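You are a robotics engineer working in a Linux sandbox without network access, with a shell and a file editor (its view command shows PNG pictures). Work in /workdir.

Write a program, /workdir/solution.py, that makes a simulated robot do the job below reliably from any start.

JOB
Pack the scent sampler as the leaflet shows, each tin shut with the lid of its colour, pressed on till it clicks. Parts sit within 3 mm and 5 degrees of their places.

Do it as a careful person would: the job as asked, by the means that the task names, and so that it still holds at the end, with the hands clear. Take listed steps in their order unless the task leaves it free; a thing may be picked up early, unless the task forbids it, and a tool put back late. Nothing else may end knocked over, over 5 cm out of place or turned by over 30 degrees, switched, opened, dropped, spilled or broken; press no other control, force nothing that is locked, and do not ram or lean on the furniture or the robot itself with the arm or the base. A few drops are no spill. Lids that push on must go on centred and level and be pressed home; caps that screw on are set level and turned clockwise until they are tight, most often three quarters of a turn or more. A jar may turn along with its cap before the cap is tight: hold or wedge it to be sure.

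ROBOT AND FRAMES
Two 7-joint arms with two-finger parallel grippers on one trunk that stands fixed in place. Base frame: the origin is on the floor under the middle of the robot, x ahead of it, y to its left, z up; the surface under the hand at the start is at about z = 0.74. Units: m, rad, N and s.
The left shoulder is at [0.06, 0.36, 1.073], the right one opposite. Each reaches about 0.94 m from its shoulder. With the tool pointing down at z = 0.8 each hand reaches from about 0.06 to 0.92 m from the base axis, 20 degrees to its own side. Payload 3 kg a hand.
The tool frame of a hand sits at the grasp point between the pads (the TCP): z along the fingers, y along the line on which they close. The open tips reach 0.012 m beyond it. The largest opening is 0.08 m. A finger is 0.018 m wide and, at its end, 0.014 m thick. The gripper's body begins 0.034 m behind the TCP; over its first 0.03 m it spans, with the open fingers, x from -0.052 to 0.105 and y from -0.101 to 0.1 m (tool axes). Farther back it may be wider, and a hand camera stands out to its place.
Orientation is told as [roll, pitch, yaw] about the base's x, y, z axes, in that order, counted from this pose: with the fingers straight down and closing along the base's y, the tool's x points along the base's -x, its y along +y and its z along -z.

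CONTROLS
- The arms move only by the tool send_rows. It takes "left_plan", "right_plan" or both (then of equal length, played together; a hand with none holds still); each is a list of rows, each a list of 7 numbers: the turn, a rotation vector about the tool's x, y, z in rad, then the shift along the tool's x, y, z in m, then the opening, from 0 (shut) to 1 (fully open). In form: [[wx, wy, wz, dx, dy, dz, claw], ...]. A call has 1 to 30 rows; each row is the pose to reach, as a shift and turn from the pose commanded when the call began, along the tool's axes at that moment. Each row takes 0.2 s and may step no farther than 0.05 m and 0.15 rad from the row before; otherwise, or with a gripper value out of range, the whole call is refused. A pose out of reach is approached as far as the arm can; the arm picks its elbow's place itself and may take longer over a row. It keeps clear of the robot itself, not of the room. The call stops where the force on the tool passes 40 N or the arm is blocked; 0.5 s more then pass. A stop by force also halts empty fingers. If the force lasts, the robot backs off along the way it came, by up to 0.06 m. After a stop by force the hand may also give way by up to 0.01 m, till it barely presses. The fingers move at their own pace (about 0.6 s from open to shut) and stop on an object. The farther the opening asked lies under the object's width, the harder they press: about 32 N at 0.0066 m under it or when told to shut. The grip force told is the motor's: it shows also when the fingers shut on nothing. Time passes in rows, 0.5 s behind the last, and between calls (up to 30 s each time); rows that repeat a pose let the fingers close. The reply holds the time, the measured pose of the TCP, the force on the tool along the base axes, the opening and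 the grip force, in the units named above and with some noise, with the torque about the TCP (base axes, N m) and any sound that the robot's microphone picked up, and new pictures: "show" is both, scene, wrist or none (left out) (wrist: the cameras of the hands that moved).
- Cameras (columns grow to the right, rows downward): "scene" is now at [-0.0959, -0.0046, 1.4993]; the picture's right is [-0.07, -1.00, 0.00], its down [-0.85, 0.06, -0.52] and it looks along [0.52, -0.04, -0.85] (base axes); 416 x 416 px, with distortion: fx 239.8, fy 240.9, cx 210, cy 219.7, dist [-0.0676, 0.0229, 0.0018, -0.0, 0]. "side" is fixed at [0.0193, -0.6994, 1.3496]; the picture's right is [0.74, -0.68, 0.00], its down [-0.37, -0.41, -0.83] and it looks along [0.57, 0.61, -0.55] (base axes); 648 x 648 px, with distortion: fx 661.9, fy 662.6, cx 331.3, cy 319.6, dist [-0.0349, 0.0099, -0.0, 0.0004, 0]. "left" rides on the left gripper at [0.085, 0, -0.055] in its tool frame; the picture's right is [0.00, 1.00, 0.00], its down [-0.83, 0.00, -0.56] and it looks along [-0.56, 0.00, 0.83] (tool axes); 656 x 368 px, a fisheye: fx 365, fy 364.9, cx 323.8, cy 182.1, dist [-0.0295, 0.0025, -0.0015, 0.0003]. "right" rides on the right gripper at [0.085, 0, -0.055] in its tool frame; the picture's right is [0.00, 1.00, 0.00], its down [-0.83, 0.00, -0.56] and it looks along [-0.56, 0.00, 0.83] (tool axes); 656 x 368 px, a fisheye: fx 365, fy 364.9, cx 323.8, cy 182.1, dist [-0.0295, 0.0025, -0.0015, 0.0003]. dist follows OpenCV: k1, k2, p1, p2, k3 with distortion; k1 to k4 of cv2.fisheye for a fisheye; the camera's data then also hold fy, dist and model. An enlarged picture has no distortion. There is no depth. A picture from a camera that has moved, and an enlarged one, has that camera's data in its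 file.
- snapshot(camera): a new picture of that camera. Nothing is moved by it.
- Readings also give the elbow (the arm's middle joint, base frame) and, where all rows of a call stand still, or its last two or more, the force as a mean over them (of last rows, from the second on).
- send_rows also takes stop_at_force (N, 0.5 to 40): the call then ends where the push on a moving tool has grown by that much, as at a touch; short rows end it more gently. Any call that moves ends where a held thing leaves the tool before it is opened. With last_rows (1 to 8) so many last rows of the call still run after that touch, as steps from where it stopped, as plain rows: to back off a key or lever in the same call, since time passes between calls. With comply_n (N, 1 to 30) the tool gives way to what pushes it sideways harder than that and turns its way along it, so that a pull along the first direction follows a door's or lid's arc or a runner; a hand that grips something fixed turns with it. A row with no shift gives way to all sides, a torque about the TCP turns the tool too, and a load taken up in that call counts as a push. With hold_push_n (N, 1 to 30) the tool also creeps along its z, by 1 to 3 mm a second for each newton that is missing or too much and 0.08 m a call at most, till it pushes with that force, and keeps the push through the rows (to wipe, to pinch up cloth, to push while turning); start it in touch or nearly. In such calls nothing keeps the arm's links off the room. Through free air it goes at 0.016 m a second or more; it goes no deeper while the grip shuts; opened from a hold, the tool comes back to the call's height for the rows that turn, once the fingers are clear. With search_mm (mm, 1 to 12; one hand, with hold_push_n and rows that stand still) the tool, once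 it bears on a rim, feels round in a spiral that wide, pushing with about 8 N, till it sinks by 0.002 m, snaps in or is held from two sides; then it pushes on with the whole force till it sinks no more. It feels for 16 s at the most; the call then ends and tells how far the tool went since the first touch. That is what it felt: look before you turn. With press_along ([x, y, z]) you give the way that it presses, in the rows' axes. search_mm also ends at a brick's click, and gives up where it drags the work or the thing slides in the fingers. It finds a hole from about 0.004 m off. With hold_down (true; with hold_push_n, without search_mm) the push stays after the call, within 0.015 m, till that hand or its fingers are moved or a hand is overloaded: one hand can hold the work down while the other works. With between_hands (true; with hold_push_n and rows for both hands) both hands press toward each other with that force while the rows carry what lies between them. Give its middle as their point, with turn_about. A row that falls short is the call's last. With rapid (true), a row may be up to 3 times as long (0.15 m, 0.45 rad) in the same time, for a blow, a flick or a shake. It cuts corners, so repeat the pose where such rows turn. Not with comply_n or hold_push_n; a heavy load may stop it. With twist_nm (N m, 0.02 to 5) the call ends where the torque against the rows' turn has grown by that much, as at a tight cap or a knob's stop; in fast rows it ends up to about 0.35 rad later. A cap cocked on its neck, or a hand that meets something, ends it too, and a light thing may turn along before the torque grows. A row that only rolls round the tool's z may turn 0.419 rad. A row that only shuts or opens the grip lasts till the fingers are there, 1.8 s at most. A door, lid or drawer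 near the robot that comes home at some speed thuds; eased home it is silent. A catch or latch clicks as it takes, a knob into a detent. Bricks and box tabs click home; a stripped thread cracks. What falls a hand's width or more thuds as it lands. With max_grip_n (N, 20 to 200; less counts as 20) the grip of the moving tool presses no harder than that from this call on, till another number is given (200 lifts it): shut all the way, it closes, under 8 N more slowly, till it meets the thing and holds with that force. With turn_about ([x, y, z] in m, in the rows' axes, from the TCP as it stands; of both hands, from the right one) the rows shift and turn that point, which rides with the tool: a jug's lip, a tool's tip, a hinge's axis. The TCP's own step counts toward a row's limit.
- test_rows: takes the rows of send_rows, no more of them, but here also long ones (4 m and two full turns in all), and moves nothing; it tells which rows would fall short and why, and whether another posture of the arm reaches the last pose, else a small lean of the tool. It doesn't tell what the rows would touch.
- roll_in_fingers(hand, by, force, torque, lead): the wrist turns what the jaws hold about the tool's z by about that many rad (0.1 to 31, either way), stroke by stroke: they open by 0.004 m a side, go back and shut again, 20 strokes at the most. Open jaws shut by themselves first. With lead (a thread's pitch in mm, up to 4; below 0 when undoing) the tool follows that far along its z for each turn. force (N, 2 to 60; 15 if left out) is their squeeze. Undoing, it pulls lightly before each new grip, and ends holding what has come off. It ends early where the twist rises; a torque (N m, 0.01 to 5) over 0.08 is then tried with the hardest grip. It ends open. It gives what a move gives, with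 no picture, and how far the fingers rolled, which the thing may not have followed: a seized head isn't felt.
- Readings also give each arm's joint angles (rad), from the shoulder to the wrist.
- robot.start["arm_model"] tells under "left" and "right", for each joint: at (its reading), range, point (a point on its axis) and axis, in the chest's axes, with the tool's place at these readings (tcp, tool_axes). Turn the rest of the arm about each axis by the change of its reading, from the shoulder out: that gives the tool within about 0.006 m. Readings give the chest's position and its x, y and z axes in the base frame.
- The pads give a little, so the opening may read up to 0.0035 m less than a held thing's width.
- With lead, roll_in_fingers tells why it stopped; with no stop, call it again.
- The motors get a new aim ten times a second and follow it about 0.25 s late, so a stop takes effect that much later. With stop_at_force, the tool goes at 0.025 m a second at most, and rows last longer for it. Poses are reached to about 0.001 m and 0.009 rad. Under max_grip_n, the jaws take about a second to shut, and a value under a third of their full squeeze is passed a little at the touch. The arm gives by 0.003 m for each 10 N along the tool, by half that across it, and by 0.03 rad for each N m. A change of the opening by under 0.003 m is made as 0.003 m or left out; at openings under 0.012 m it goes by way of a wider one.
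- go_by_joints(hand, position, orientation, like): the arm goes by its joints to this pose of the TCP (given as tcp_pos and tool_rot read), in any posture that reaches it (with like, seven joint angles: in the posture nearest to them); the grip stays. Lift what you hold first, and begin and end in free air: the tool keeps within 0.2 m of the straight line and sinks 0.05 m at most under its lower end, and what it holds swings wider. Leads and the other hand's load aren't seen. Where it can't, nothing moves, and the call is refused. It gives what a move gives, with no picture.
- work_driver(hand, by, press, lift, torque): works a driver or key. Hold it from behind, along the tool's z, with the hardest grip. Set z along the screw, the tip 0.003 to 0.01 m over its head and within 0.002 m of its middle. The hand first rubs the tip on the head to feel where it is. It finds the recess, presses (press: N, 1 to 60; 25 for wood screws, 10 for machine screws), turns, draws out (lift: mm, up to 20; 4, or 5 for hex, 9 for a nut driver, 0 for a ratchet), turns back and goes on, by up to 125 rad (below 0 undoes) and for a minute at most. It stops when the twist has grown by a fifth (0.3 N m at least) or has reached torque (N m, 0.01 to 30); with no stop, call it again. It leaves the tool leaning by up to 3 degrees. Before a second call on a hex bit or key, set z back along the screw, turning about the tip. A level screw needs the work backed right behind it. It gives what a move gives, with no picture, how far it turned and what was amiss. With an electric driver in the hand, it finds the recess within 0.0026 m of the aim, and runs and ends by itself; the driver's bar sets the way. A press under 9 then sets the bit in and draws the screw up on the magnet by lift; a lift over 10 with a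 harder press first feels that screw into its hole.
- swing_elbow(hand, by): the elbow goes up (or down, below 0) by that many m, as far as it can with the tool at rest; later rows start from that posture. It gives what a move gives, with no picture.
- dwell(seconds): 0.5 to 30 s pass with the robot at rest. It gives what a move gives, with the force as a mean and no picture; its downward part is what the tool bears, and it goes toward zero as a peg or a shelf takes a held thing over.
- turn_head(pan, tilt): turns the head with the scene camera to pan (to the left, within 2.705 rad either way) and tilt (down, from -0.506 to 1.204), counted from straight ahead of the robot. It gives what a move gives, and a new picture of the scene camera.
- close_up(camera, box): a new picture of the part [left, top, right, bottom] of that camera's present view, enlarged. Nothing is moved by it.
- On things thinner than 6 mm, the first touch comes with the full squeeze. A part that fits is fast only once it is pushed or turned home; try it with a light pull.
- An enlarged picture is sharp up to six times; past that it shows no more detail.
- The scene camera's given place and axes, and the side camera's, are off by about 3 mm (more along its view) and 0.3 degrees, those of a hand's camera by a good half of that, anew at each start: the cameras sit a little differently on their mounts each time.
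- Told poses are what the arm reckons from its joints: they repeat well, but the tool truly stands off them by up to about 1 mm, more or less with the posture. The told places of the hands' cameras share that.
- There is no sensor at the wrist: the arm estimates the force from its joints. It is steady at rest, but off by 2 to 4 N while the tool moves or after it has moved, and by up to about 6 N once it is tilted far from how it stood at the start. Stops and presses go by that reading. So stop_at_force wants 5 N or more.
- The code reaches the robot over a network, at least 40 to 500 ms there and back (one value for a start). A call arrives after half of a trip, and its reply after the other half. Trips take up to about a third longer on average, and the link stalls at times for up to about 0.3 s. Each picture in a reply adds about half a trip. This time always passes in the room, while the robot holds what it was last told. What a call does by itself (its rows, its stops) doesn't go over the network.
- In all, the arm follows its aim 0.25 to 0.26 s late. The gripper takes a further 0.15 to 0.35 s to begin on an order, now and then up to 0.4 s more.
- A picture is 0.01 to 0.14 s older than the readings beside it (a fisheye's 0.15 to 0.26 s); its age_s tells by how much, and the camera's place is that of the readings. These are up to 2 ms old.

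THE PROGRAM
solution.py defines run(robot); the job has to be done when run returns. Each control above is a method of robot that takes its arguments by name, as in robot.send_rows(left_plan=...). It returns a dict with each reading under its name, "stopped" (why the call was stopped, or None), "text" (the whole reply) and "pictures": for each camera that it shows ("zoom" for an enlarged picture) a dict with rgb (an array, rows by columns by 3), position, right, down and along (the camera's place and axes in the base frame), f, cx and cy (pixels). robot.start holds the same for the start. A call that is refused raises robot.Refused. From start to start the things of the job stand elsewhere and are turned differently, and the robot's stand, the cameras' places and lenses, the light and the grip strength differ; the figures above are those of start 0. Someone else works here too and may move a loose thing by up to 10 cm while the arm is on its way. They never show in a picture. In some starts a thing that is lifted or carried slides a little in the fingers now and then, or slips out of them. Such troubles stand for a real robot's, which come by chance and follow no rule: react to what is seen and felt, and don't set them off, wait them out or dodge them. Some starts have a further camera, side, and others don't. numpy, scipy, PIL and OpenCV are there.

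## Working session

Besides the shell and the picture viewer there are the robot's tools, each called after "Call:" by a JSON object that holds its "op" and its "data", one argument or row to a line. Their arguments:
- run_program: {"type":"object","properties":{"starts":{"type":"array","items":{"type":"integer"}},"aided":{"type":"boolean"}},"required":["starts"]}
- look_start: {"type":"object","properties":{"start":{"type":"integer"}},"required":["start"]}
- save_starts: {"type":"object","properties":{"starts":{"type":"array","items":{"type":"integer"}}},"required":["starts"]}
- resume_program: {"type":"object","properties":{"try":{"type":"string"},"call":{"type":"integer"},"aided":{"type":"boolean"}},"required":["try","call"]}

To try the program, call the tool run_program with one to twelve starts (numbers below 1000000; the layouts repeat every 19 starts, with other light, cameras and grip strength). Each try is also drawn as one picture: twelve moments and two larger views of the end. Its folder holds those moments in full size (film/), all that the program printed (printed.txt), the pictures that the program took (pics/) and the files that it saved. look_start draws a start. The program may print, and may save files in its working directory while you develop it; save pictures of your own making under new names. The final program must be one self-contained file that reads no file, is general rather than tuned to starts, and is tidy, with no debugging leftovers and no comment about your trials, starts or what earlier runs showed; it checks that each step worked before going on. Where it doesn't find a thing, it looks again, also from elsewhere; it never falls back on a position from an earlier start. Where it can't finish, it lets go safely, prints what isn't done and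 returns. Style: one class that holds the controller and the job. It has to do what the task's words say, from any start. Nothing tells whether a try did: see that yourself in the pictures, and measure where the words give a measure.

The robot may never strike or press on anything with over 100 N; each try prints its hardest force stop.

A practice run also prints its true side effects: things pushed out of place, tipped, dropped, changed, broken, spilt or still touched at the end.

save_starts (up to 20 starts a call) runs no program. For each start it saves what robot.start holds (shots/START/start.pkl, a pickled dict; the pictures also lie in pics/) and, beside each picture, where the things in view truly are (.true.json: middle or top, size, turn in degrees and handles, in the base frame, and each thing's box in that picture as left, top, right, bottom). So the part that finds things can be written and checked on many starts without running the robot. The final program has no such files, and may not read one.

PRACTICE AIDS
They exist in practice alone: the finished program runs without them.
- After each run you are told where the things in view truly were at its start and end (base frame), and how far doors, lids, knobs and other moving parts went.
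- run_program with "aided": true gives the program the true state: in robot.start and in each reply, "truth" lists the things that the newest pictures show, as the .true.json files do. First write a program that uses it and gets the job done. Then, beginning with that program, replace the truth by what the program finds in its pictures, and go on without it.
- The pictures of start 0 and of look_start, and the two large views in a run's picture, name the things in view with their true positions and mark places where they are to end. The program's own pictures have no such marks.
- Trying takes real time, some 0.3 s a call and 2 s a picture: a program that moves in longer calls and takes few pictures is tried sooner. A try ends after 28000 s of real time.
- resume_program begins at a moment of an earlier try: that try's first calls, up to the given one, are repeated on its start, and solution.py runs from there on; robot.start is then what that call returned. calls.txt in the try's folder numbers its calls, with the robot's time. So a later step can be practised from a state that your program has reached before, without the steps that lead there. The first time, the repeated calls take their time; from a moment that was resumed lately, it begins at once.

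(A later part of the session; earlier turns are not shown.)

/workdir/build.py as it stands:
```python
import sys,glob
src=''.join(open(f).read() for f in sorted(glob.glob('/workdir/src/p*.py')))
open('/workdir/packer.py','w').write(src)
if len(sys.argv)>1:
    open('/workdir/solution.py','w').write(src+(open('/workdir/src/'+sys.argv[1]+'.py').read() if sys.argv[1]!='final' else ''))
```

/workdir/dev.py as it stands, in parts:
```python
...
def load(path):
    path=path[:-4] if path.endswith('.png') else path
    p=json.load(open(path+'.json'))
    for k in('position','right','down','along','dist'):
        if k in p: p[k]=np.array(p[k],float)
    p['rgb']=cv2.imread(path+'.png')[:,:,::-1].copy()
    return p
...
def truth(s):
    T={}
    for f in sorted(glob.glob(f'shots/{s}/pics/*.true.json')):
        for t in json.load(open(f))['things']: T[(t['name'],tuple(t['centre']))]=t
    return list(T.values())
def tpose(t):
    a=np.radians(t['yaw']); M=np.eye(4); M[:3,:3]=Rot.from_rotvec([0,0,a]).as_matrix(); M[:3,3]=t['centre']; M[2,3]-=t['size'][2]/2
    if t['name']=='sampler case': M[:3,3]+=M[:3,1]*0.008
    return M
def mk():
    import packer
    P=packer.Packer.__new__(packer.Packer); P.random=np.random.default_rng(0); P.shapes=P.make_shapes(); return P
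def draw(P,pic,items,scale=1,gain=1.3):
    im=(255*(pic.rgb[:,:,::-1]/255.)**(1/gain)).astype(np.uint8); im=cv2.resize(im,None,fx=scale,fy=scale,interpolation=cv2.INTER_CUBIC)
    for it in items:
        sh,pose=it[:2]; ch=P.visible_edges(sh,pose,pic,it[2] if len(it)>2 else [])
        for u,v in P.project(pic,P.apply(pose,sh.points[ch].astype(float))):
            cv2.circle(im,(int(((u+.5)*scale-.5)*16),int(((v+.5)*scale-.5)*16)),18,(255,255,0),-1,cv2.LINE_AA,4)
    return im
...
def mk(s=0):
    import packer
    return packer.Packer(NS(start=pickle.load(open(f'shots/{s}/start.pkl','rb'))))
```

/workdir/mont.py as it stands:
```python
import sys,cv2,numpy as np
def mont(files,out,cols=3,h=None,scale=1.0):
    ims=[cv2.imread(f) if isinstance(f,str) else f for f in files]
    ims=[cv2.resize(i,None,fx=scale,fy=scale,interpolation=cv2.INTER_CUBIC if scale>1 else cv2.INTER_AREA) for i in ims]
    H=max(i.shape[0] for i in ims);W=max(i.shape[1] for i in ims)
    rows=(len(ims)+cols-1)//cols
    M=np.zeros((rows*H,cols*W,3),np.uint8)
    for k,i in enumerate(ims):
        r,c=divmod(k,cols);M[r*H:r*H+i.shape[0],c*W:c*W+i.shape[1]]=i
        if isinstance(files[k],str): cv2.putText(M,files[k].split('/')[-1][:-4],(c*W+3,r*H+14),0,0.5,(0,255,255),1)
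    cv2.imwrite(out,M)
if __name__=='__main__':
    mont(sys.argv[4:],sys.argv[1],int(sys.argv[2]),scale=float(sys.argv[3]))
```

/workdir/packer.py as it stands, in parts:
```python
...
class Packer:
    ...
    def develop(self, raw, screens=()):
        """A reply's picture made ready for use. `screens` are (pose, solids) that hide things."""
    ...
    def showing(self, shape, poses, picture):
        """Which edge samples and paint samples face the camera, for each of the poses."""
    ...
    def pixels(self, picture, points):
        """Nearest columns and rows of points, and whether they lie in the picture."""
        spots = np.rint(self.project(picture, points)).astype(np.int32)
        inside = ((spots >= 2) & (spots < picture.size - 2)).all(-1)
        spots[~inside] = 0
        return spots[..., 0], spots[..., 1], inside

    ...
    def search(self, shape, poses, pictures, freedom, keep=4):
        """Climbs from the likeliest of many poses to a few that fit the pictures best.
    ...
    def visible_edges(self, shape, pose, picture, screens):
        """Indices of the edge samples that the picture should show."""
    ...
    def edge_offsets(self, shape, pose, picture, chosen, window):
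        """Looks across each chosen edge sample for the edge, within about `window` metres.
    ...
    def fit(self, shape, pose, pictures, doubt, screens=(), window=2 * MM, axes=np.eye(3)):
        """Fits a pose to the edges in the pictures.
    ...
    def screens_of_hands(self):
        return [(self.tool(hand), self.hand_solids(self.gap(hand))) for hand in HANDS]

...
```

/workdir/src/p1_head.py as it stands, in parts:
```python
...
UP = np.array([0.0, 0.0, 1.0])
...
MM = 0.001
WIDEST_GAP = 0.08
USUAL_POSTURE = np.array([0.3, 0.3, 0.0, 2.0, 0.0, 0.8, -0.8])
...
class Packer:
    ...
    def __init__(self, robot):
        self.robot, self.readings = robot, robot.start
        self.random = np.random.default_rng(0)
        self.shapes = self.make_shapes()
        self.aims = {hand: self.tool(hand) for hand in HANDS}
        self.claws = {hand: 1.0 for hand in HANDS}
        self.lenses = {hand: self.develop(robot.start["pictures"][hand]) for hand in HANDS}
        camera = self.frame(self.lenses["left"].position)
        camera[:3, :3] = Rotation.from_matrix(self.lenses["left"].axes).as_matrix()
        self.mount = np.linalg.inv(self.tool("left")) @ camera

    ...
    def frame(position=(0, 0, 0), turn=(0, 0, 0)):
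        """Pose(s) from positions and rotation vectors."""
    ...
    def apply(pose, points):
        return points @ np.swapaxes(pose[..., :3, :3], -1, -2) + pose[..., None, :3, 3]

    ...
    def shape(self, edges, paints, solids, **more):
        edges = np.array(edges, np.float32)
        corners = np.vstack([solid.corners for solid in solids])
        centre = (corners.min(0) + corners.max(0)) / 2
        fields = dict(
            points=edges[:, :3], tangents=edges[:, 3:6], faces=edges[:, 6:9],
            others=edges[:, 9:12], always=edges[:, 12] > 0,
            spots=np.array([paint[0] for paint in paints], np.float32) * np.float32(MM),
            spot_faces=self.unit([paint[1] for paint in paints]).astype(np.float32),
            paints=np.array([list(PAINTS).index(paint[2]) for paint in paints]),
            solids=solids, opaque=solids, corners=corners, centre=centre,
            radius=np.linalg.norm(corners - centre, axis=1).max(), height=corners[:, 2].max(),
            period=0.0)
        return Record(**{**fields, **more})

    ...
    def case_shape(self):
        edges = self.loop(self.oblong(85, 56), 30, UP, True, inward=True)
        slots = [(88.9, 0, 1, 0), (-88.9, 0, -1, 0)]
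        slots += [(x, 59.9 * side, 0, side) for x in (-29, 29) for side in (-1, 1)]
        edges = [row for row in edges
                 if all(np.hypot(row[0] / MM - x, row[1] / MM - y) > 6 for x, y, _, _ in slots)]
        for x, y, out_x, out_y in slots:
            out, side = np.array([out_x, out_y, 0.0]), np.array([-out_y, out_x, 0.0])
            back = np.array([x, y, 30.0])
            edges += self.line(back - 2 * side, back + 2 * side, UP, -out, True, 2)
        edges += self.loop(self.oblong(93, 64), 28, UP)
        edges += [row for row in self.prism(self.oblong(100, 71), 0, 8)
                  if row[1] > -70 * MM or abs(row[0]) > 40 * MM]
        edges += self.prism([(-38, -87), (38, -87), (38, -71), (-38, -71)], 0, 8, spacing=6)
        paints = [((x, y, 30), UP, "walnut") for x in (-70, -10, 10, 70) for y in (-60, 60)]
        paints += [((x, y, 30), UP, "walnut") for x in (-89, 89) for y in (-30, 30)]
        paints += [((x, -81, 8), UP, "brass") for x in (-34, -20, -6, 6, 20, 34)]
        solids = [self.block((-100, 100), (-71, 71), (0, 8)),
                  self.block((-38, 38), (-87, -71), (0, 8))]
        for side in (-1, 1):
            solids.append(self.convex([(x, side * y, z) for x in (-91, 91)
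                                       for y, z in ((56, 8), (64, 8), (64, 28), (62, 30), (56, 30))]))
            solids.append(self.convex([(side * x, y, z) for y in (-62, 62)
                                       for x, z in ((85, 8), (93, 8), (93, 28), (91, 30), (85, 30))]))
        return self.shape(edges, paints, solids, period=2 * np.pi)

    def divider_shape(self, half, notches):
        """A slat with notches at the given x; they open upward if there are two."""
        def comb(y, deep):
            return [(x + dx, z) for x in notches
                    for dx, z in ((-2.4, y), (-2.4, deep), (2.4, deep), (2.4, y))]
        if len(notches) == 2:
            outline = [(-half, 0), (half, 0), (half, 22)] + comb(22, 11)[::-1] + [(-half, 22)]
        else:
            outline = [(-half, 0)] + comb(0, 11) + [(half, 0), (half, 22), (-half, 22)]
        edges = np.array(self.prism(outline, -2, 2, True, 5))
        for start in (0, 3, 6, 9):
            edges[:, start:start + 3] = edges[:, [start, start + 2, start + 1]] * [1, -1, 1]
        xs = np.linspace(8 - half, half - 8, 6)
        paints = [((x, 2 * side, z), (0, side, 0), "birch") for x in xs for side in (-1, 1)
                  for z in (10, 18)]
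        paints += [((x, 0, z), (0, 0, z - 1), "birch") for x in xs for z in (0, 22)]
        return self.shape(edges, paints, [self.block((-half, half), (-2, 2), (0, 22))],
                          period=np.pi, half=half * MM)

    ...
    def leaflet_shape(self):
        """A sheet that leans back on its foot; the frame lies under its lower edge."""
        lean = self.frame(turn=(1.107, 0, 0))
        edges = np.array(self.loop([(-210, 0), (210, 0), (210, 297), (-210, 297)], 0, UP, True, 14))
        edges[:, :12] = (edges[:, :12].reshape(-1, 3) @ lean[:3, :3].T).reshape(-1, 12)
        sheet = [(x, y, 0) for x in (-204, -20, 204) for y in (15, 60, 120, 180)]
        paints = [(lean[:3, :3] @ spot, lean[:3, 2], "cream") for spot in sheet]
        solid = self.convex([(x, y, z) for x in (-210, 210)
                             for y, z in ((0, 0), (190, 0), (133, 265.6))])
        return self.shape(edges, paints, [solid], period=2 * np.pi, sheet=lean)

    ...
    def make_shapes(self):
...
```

View /workdir/v/a.png

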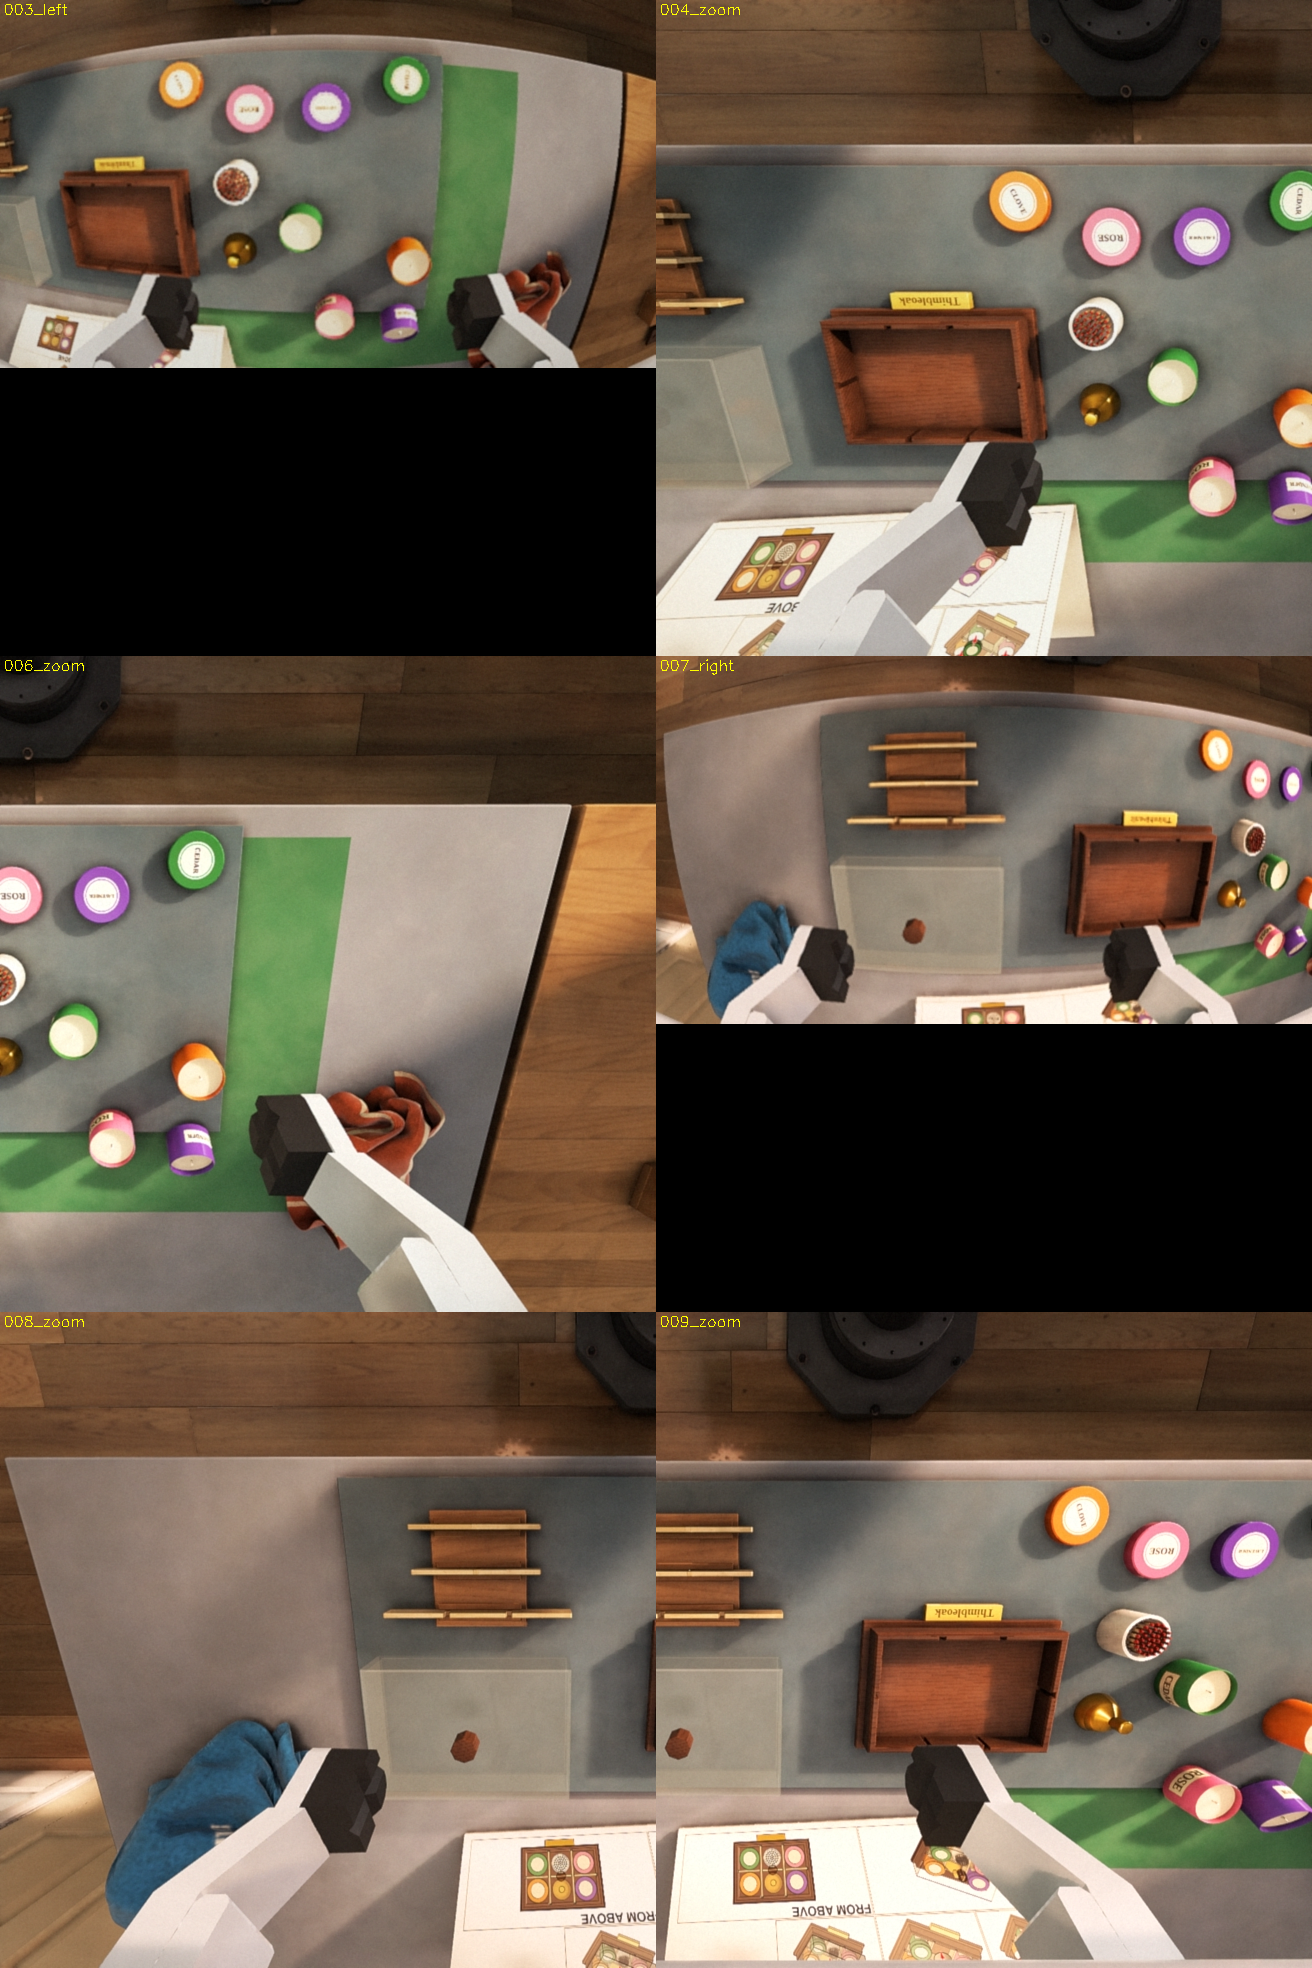

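```bash
cd /workdir; cat > src/p4_find.py <<'EOF'

    # ------------------------------------------------------------------ finding things

    def resting_ways(self, name, way):
        """Orientations in which a thing may rest: "upright", "leaning" on an edge or "fallen"."""
        shape = self.shapes[name]
        step = min(0.3, 0.011 / shape.radius)
        turns = self.frame(turn=np.arange(0, shape.period or step, step)[:, None] * UP)
        if way == "upright":
            return turns
        headings = self.frame(turn=np.arange(0, 2 * np.pi, step)[:, None] * UP)
        if way == "leaning":
            lean = self.frame(turn=(min(0.45, 0.016 / shape.radius), 0, 0))
            if shape.period:
                headings = headings[::len(headings) // 4]
            return (headings[:, None] @ lean @ np.linalg.inv(headings)[:, None] @ turns).reshape(-1, 4, 4)
        return np.concatenate([headings @ self.frame(turn=(shape.lying, 0, 0)),
                               turns @ self.frame(turn=(np.pi, 0, 0))])

    def guesses(self, name, pictures, middle, span, way, floor):
        """Poses on a grid round `middle`, as far as the thing's main paint shows nearby."""
        shape = self.shapes[name]
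        spots = shape.spots[shape.paints == shape.paints[0]]
        anchor = spots.mean(0).astype(float)
        reach = np.linalg.norm(spots - anchor, axis=1).min() + 5 * MM
        ways = self.resting_ways(name, way)
        ways[:, 2, 3] = floor - self.apply(ways, shape.corners)[..., 2].min(1)
        anchors = self.apply(ways, anchor[None])[:, 0]
        step = shape.grid * (1.5 if way != "upright" else 1)
        grid = np.stack(np.meshgrid(*[np.arange(-side, side + step, step) + centre for centre, side
                                      in zip(middle, np.broadcast_to(span, 2))],
                                    [anchors[:, 2].mean()]), -1).reshape(-1, 3)
        likely = np.zeros(len(grid), bool)
        for picture in pictures:
            bare = (picture.paints[shape.paints[0]] < 0.6).astype(np.uint8)
            bare = cv2.morphologyEx(bare, cv2.MORPH_CLOSE, np.ones((2, 2), np.uint8))
            columns, rows, inside = self.pixels(picture, grid)
            likely |= inside & (cv2.distanceTransform(bare, cv2.DIST_L2, 3)[rows, columns] / picture.f
                                * np.linalg.norm(grid - picture.position, axis=1) < reach)
        places, which = np.divmod(np.arange(likely.sum() * len(ways)), len(ways))
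        some = self.random.permutation(len(places))[:250000]
        poses = ways[which[some]]
        poses[:, :2, 3] = grid[likely][places[some], :2] - anchors[which[some], :2]
        return poses

    def sightings(self, name, pictures, middle, span, way="upright", floor=None, keep=4):
        """Fits of a thing within `span` of `middle`, the best first."""
        shape, level = self.shapes[name], way == "upright"
        floor = shape.floor if floor is None else floor
        poses = self.guesses(name, pictures, middle, span, way, floor)
        swing = min(0.15, 0.006 / shape.radius)
        spin = swing if shape.period or not level else 0
        freedom = [shape.grid * 0.7] * 2 + ([0, 0, 0] if level else [0.004, swing, swing]) + [spin]
        doubt = [0.01, 0.01] + ([1.5 * MM, 0.006, 0.006] if level else [0.01, 0.2, 0.2])
        screens = self.screens(name)
        found = [self.fit(shape, pose, pictures, doubt + [0.2], screens)
                 for pose in self.search(shape, poses, pictures, freedom, keep)]
        return sorted(found, key=lambda sighting: -sighting.score)

    def screens(self, *but):
        """The known things that may hide others."""
        return [(pose, self.shapes[name].opaque) for name, pose in self.poses.items()
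                if name not in but and name != "board"]
EOF
python - <<'EOF'
s=open('/workdir/src/p1_head.py').read()
s=s.replace("            period=0.0)","            period=0.0, grid=5 * MM, lying=np.pi / 2, floor=BOARD_TOP)")
s=s.replace("WIDEST_GAP =","TABLE_TOP = 0.74\nBOARD_TOP = TABLE_TOP + 12 * MM\nWIDEST_GAP =")
s=s.replace("return self.shape(edges, paints, solids, period=2 * np.pi)\n\n    def divider","return self.shape(edges, paints, solids, period=2 * np.pi, grid=8 * MM)\n\n    def divider")
s=s.replace("period=np.pi, half=half * MM)","period=np.pi, half=half * MM, floor=BOARD_TOP + 6 * MM)")
s=s.replace("period=2 * np.pi, sheet=lean)","period=2 * np.pi, sheet=lean,\n                          grid=12 * MM, floor=TABLE_TOP)")
s=s.replace("        self.shapes = self.make_shapes()\n","        self.shapes, self.poses = self.make_shapes(), {}\n")
open('/workdir/src/p1_head.py','w').write(s)
EOF
python build.py; cat > t2.py <<'EOF'
from dev import *
import time,sys
NM={'case':'sampler case','cover':'case cover','stand':'divider stand','first short divider':'short divider','leaflet':'sampler leaflet'}
def inview(P,sh,pose,pics): return max(len(P.visible_edges(sh,pose,p,[]))/max(1,P.showing(sh,pose[None],p)[0].sum()) for p in pics)
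def test(P,pics,T,names):
    out=[]
    for name in names:
        ts=[t for t in T if t['name']==NM.get(name,name)]; sh=P.shapes[name]
        if not ts: continue
        v=inview(P,sh,tpose(ts[0]),pics)
        t0=time.time(); f=P.sightings(name,pics,(0.63,-0.08),(0.3,0.55)); dt=time.time()-t0
        d=[min(np.linalg.norm(P.apply(r.pose,sh.centre[None])[0][:2]-t['centre'][:2]) for t in ts) for r in f]
        good=[r.score for r,x in zip(f,d) if x<0.008]; bad=[r.score for r,x in zip(f,d) if x>0.015]
        out.append((name,v,max(good,default=0),max(bad,default=0),dt,ts[0]['tilt'],f))
    return out
if __name__=='__main__':
    names=['case','cover','stand','long divider','first short divider','match pot','snuffer bell']+[c+k for k in(' tin',' lid') for c in('purple','orange','green','pink')]
    for s in map(int,sys.argv[1:]):
        P=mk(s); pics=[P.develop(P.robot.start['pictures'][h],P.screens_of_hands()) for h in('left','right')]
        o=test(P,pics,truth(s),names)
        print(s,'%.1fs'%sum(x[4] for x in o),' '.join('%s%s %d/%d'%(n[:2]+n.split()[-1][:1],'' if v>0.8 else '(%d)'%(v*10),g*100,b*100)+('T' if tl else '')+('!' if b>=g and v>0.8 else '') for n,v,g,b,dt,tl,f in o),flush=True)
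EOF
(OMP_NUM_THREADS=1 python t2.py 0 1 2 3 4 5 6 7 8 9 > v/o1.txt 2>&1 & OMP_NUM_THREADS=1 python t2.py 10 11 12 13 14 15 16 17 18 > v/o2.txt 2>&1; wait); cat v/o1.txt v/o2.txt
```

```text
0 9.5s cac 61/0 coc 0/39! lod 83/83 fid(0) 86/77 map 88/44 snb 63/39 put 70/59 ort 76/0 grt 70/32 pit(2) 0/40 pul 88/28 orl(2) 0/35 grl(0) 0/26 pil(0) 0/16
1 11.6s cac(7) 71/0 coc 0/41T! sts(6) 0/57 lod 0/50! fid(1) 0/50 map 72/37 snb 67/33 put 57/76! ort 69/22 grt 54/25 pit 74/29 pul(4) 87/25 orl 66/31 grl(0) 0/27 pil 70/32
2 8.7s cac 62/45 coc 0/44! lod 68/58 fid(0) 0/68 map 78/33 snb 70/38 put 42/42T! ort 72/48 grt 61/25 pit 64/33 pul(6) 83/41 orl(0) 0/32 grl(1) 74/30 pil(3) 37/34
3 8.5s cac(7) 75/58 coc(7) 0/43 lod(0) 0/38 fid(0) 0/47 map 83/30 snb 77/38 put 73/61 ort 75/50 grt 72/75! pit 80/42 pul(6) 81/35 orl 83/30 grl(4) 71/29 pil 81/34
4 12.4s cac 63/43 coc 0/34! sts 69/40 lod 73/57 fid 75/68 map 69/36 snb 67/51 put 68/35 ort 69/25 grt 66/27 pit 0/35T! pul 69/36 orl 74/35 grl 70/31 pil 74/36
5 10.4s cac(7) 66/0 coc 0/54! lod(0) 0/46 fid(0) 0/51 map 76/35 snb 53/0 put 58/26 ort 69/24 grt 52/22 pit 59/29T pul(0) 0/32 orl(0) 0/31 grl(0) 0/20 pil(0) 0/29
6 12.0s cac(5) 58/0 coc(6) 0/46 sts 0/60! lod 71/47 fid 74/49 map 75/39 snb(5) 66/26 put 56/41 ort 65/31 grt 54/37 pit 58/28 pul 62/49 orl 58/35 grl 62/29 pil 63/30
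7 7.9s cac(7) 74/0 coc 0/55! lod(0) 0/54 fid(0) 0/63 map 82/25 snb 72/27 put 79/34 ort 75/22 grt 66/25 pit 67/25 pul(0) 0/28 orl(0) 0/24 grl(0) 0/25 pil(0) 0/36
8 9.5s cac 70/0 coc(7) 0/46T sts 0/57! lod 78/63 fid 77/75 map 87/48 snb 74/34 put 75/40 ort 79/37 grt(7) 77/63 pit(0) 0/68 pul(1) 0/38 orl 85/32 grl(0) 0/50 pil 90/33
9 9.1s cac 67/0 coc 45/40 lod 75/63 fid 77/73 map 71/45 snb 75/37 put 70/39 ort 73/27 grt 71/24 pit 71/26 pul 82/26 orl 85/34 grl 79/27 pil 84/26
10 11.5s cac(7) 75/0 coc(7) 0/48 sts 0/60! lod 84/40 fid 74/79! map 85/27 snb(5) 77/28 put 86/39 ort 86/37 grt 82/64 pit 85/31 pul 89/25 orl 85/30 grl 78/29 pil 88/30
11 10.5s cac 63/43 coc 0/41! sts(5) 0/53 lod 0/39! fid(0) 0/44 map 73/39 snb 75/31 put 71/42 ort 73/29 grt 70/53 pit 77/26 pul 85/25 orl 75/26 grl(4) 76/20 pil(3) 78/26
12 11.0s cac 78/62 coc 0/44! sts 0/61! lod 82/57 fid 83/80 map 76/55 snb 82/33 put 81/55 ort 83/23 grt 76/56 pit 75/56 pul 91/25 orl 88/28 grl(0) 0/22 pil 91/22
13 11.4s cac(6) 75/75 coc 0/55! sts(0) 0/49 lod(0) 0/26 fid(0) 0/30 map 85/36 snb 75/31 put 80/0 ort 56/19T grt(0) 0/22 pit(1) 0/16 pul(0) 0/43 orl(0) 0/38 grl(0) 0/20 pil(0) 0/17
14 12.4s cac 56/0 coc 0/39! sts(7) 62/70 lod 72/60 fid(5) 0/67 map 62/46 snb 60/40 put 65/21 ort 66/25 grt 63/27 pit 76/47 pul 61/26 orl 59/25 grl 58/24 pil 63/27
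15 11.1s cac(5) 78/0 coc 0/33! sts(5) 0/48 lod 0/40! fid(0) 0/45 map 78/29 snb 77/30 put 38/63T! ort 0/39! grt 50/62! pit 49/38 pul(6) 82/46 orl(6) 74/29 grl(2) 63/44 pil(7) 79/31
16 11.4s cac 63/55 coc 0/45! sts(0) 0/57 lod(0) 0/50 fid(0) 0/50 map 72/44 snb 70/38 put 75/30 ort 79/32 grt 73/19 pit 80/60 pul(0) 0/37 orl(4) 84/38 grl(0) 0/23 pil(7) 78/0
17 11.0s cac 63/47 coc 0/40! sts 0/60! lod 0/69! fid 0/70! map 74/44 snb 68/42 put 47/59T! ort 32/40T! grt 72/69 pit 75/32 pul 81/31 orl 84/37 grl 81/29 pil 79/27
18 9.1s cac 59/0 coc 0/51! sts(6) 0/53 lod 0/52! fid(0) 0/56 map 72/43 snb 54/29 put 67/65 ort 70/49 grt 76/48 pit 82/44 pul 83/37 orl 64/44 grl 83/31 pil 83/0
```

```bash
cd /workdir; cat > t3.py <<'EOF'
from dev import *
P=mk(); S=P.shapes; ims=[]
def crop(f,name,pos,yaw,box=None,scale=1):
    pic=P.develop(load(f)); sh=S[name]; pose=P.frame(pos,[0,0,np.radians(yaw)])
    im=draw(P,pic,[(sh,pose)],scale=scale)
    if box: im=im[box[1]*scale:box[3]*scale,box[0]*scale:box[2]*scale]
    ims.append(im)
A='runs/005_start0/pics/'; B='runs/004_start0/pics/'; C='runs/010_start21/pics/'
crop(A+'052_zoom','cover',[0.62,-0.312,0.752],80); crop(A+'055_zoom','cover',[0.62,-0.312,0.752],80)
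crop(B+'020_zoom','stand',[0.453,-0.362,0.752],-90); crop(C+'008_zoom','cover',[0.708,-0.372,0.752],-90,(320,180,648,508),2)
mont(ims,'v/a.png',2,scale=1)
EOF
python t3.py; ls runs/005_start0/pics/*zoom.png runs/004_start0/pics/*zoom.png | xargs -n1 basename | tr '\n' ' '
```

```text
004_zoom.png 005_zoom.png 006_zoom.png 007_zoom.png 008_zoom.png 012_zoom.png 015_zoom.png 016_zoom.png 020_zoom.png 021_zoom.png 025_zoom.png 026_zoom.png 027_zoom.png 031_zoom.png 032_zoom.png 033_zoom.png 006_zoom.png 010_zoom.png 015_zoom.png 019_zoom.png 024_zoom.png 029_zoom.png 034_zoom.png 038_zoom.png 041_zoom.png 043_zoom.png 045_zoom.png 048_zoom.png 052_zoom.png 053_zoom.png 055_zoom.png 056_zoom.png 059_zoom.png 060_zoom.png 
```

View /workdir/v/a.png

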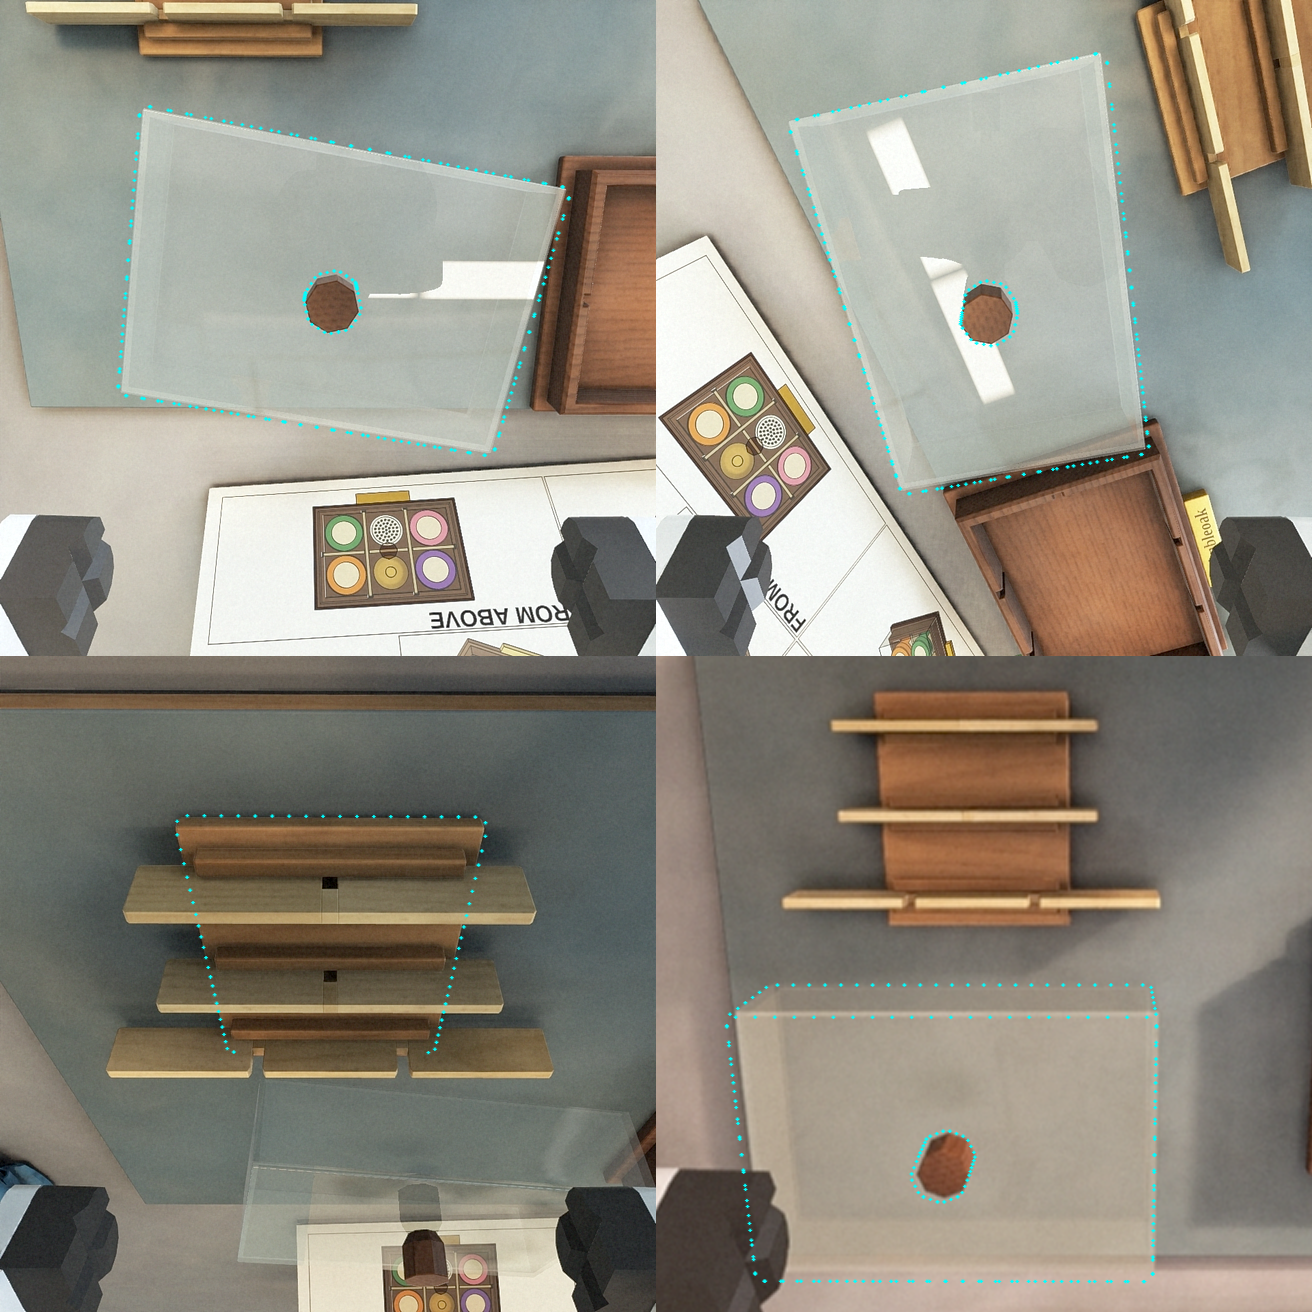

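```bash
cd /workdir; cat > cal.py <<'EOF'
from dev import *
def regress(P,name,views,params,doubt,rounds=3,fixz=False):
    """views: list of (pic,pose[,screens]); params: {label: fn(points mm)->displacement per unit}"""
    sh=P.shapes[name]; base=sh.points.copy(); D=[f(base*1000.) for f in params.values()]; val=np.zeros(len(D))
    poses=[v[1] for v in views]
    for it in range(rounds):
        sh.points=(base+sum(d*v for d,v in zip(D,val))).astype(np.float32)
        A=[];b=[];n=len(views); res=[]
        for k,v in enumerate(views):
            scr=v[2] if len(v)>2 else []
            r=P.fit(sh,poses[k],[v[0]],doubt,scr,window=0.002 if it==0 else 0.001); poses[k]=r.pose; res.append(r.edges)
            ch=P.visible_edges(sh,r.pose,v[0],scr); J,o,c=P.edge_offsets(sh,r.pose,v[0],ch,0.0012 if it==0 else 0.0006)
            w=np.sqrt(c/(1+(o/(0.001 if it==0 else 0.0004))**2))/0.0003
            row=np.zeros((len(ch),6*n+len(D))); row[:,6*k:6*k+6]=J
            for j,d in enumerate(D): row[:,6*n+j]=(J[:,:3]*(d[ch]@r.pose[:3,:3].T)).sum(1)
            A.append(row*w[:,None]); b.append(o*w)
        pr=np.r_[np.tile(1/np.array(doubt),n),np.full(len(D),1/0.003)]
        A=np.vstack(A+[np.diag(pr)]); b=np.concatenate(b+[np.zeros(len(pr))])
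        x=np.linalg.lstsq(A,b,rcond=None)[0]; val+=x[6*n:]; sd=np.sqrt(np.diag(np.linalg.inv(A.T@A)))[6*n:]
    print(name,' '.join('%s %+.2f(%.2f)'%(k,v*1000,s*1000) for k,v,s in zip(params,val,sd)),'edges',np.round(res,2))
    sh.points=base; return poses
def ax(i,v,cond=lambda p:True):
    def f(p):
        d=np.zeros_like(p); m=(np.abs(np.abs(p[:,i])-v)<0.02)&cond(p); d[m,i]=np.where(p[m,i]<0,-1,1); return d
    return f
def rad(cond):
    def f(p):
        r=np.hypot(p[:,0],p[:,1]); d=np.zeros_like(p); m=cond(r,p[:,2]); d[m,:2]=p[m,:2]/r[m,None]; return d
    return f
def zz(cond):
    def f(p):
        d=np.zeros_like(p); d[cond(np.hypot(p[:,0],p[:,1]),p[:,2]),2]=1; return d
    return f
if __name__=='__main__':
    P=mk(); A='runs/005_start0/pics/'; B='runs/004_start0/pics/'; C='runs/010_start21/pics/'
    def V(name,f,pos,yaw):
        pic=P.develop(load(f)); sh=P.shapes[name]; pose=P.frame(pos,[0,0,np.radians(yaw)])
        return pic,P.search(sh,pose[None],[pic],[.003,.003,0,0,0,.02 if sh.period else 0],1)[0]
    vs=[V('case',A+k+'_zoom',[0.573,-0.092,0.752],-90) for k in('006','010','015','019','024','029','034','038')]+[V('case',C+k+'_zoom',[0.673,-0.092,0.752],-90) for k in('004','009')]
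    plate=lambda p:(p[:,1]<-70.5)&(np.abs(p[:,0])<38.5); rest=lambda p:~plate(p)
    ps=regress(P,'case',vs,dict(inx=ax(0,85),iny=ax(1,56),outx=ax(0,93),outy=ax(1,64),z28=ax(2,28),by=ax(1,71,rest),z8=ax(2,8,rest),z0=ax(2,0,rest),px=ax(0,38,plate),py=ax(1,87),pin=ax(1,71,plate),pz=ax(2,8,plate),pz0=ax(2,0,plate),sx=ax(0,88.9),sy=ax(1,59.9)),[.01,.01,.01,.002,.002,.1])
    print(np.round([(p[:3,3]-v[1][:3,3]*[0,0,1])*1000 for p,v in zip(ps,vs)],1).tolist())
    vs=[V('cover',A+k+'_zoom',[0.62,-0.312,0.752],80) for k in('052','055')]+[V('cover',C+'008_zoom',[0.708,-0.372,0.752],-90),V('cover',B+'020_zoom',[0.62,-0.312,0.752],80),V('cover',B+'015_zoom',[0.62,-0.312,0.752],80)]
    ps=regress(P,'cover',vs,dict(y=ax(1,68),top=ax(2,50.5),kr=rad(lambda r,z:r<14),kz0=ax(2,51),z0=ax(2,0)),[.01,.01,.002,.002,.002,.1],4)
    print(np.round([p[:3,3]*1000 for p in ps],1).tolist())
EOF
python cal.py
```

```text
case inx +0.26(0.05) iny +0.23(0.04) outx +0.24(0.05) outy +0.13(0.04) z28 -0.04(0.10) by -0.08(0.03) z8 -0.14(0.17) z0 +0.89(0.27) px +0.09(0.06) py +0.10(0.05) pin +0.11(0.06) pz +0.38(0.17) pz0 +0.39(0.27) sx +0.56(0.08) sy +0.58(0.06) edges [0.73 0.79 0.73 0.75 0.74 0.67 0.82 0.82 0.77 0.72]
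[[571.7, -91.6, -1.7], [572.7, -92.2, -1.0], [573.6, -92.1, 0.7], [572.6, -92.8, -0.5], [572.6, -93.0, -0.8], [573.0, -91.2, -0.7], [573.9, -91.9, -1.4], [574.4, -92.7, -1.4], [674.2, -93.5, -1.8], [672.3, -90.5, -1.3]]
cover y -0.07(0.03) top -0.98(0.15) kr -0.54(0.08) kz0 -0.37(0.22) z0 -0.09(0.18) edges [0.94 0.93 0.51 0.42 0.6 ]
[[620.5, -312.2, 748.0], [621.0, -312.4, 749.0], [707.7, -371.1, 754.0], [619.6, -312.3, 753.1], [620.1, -311.0, 754.6]]
```

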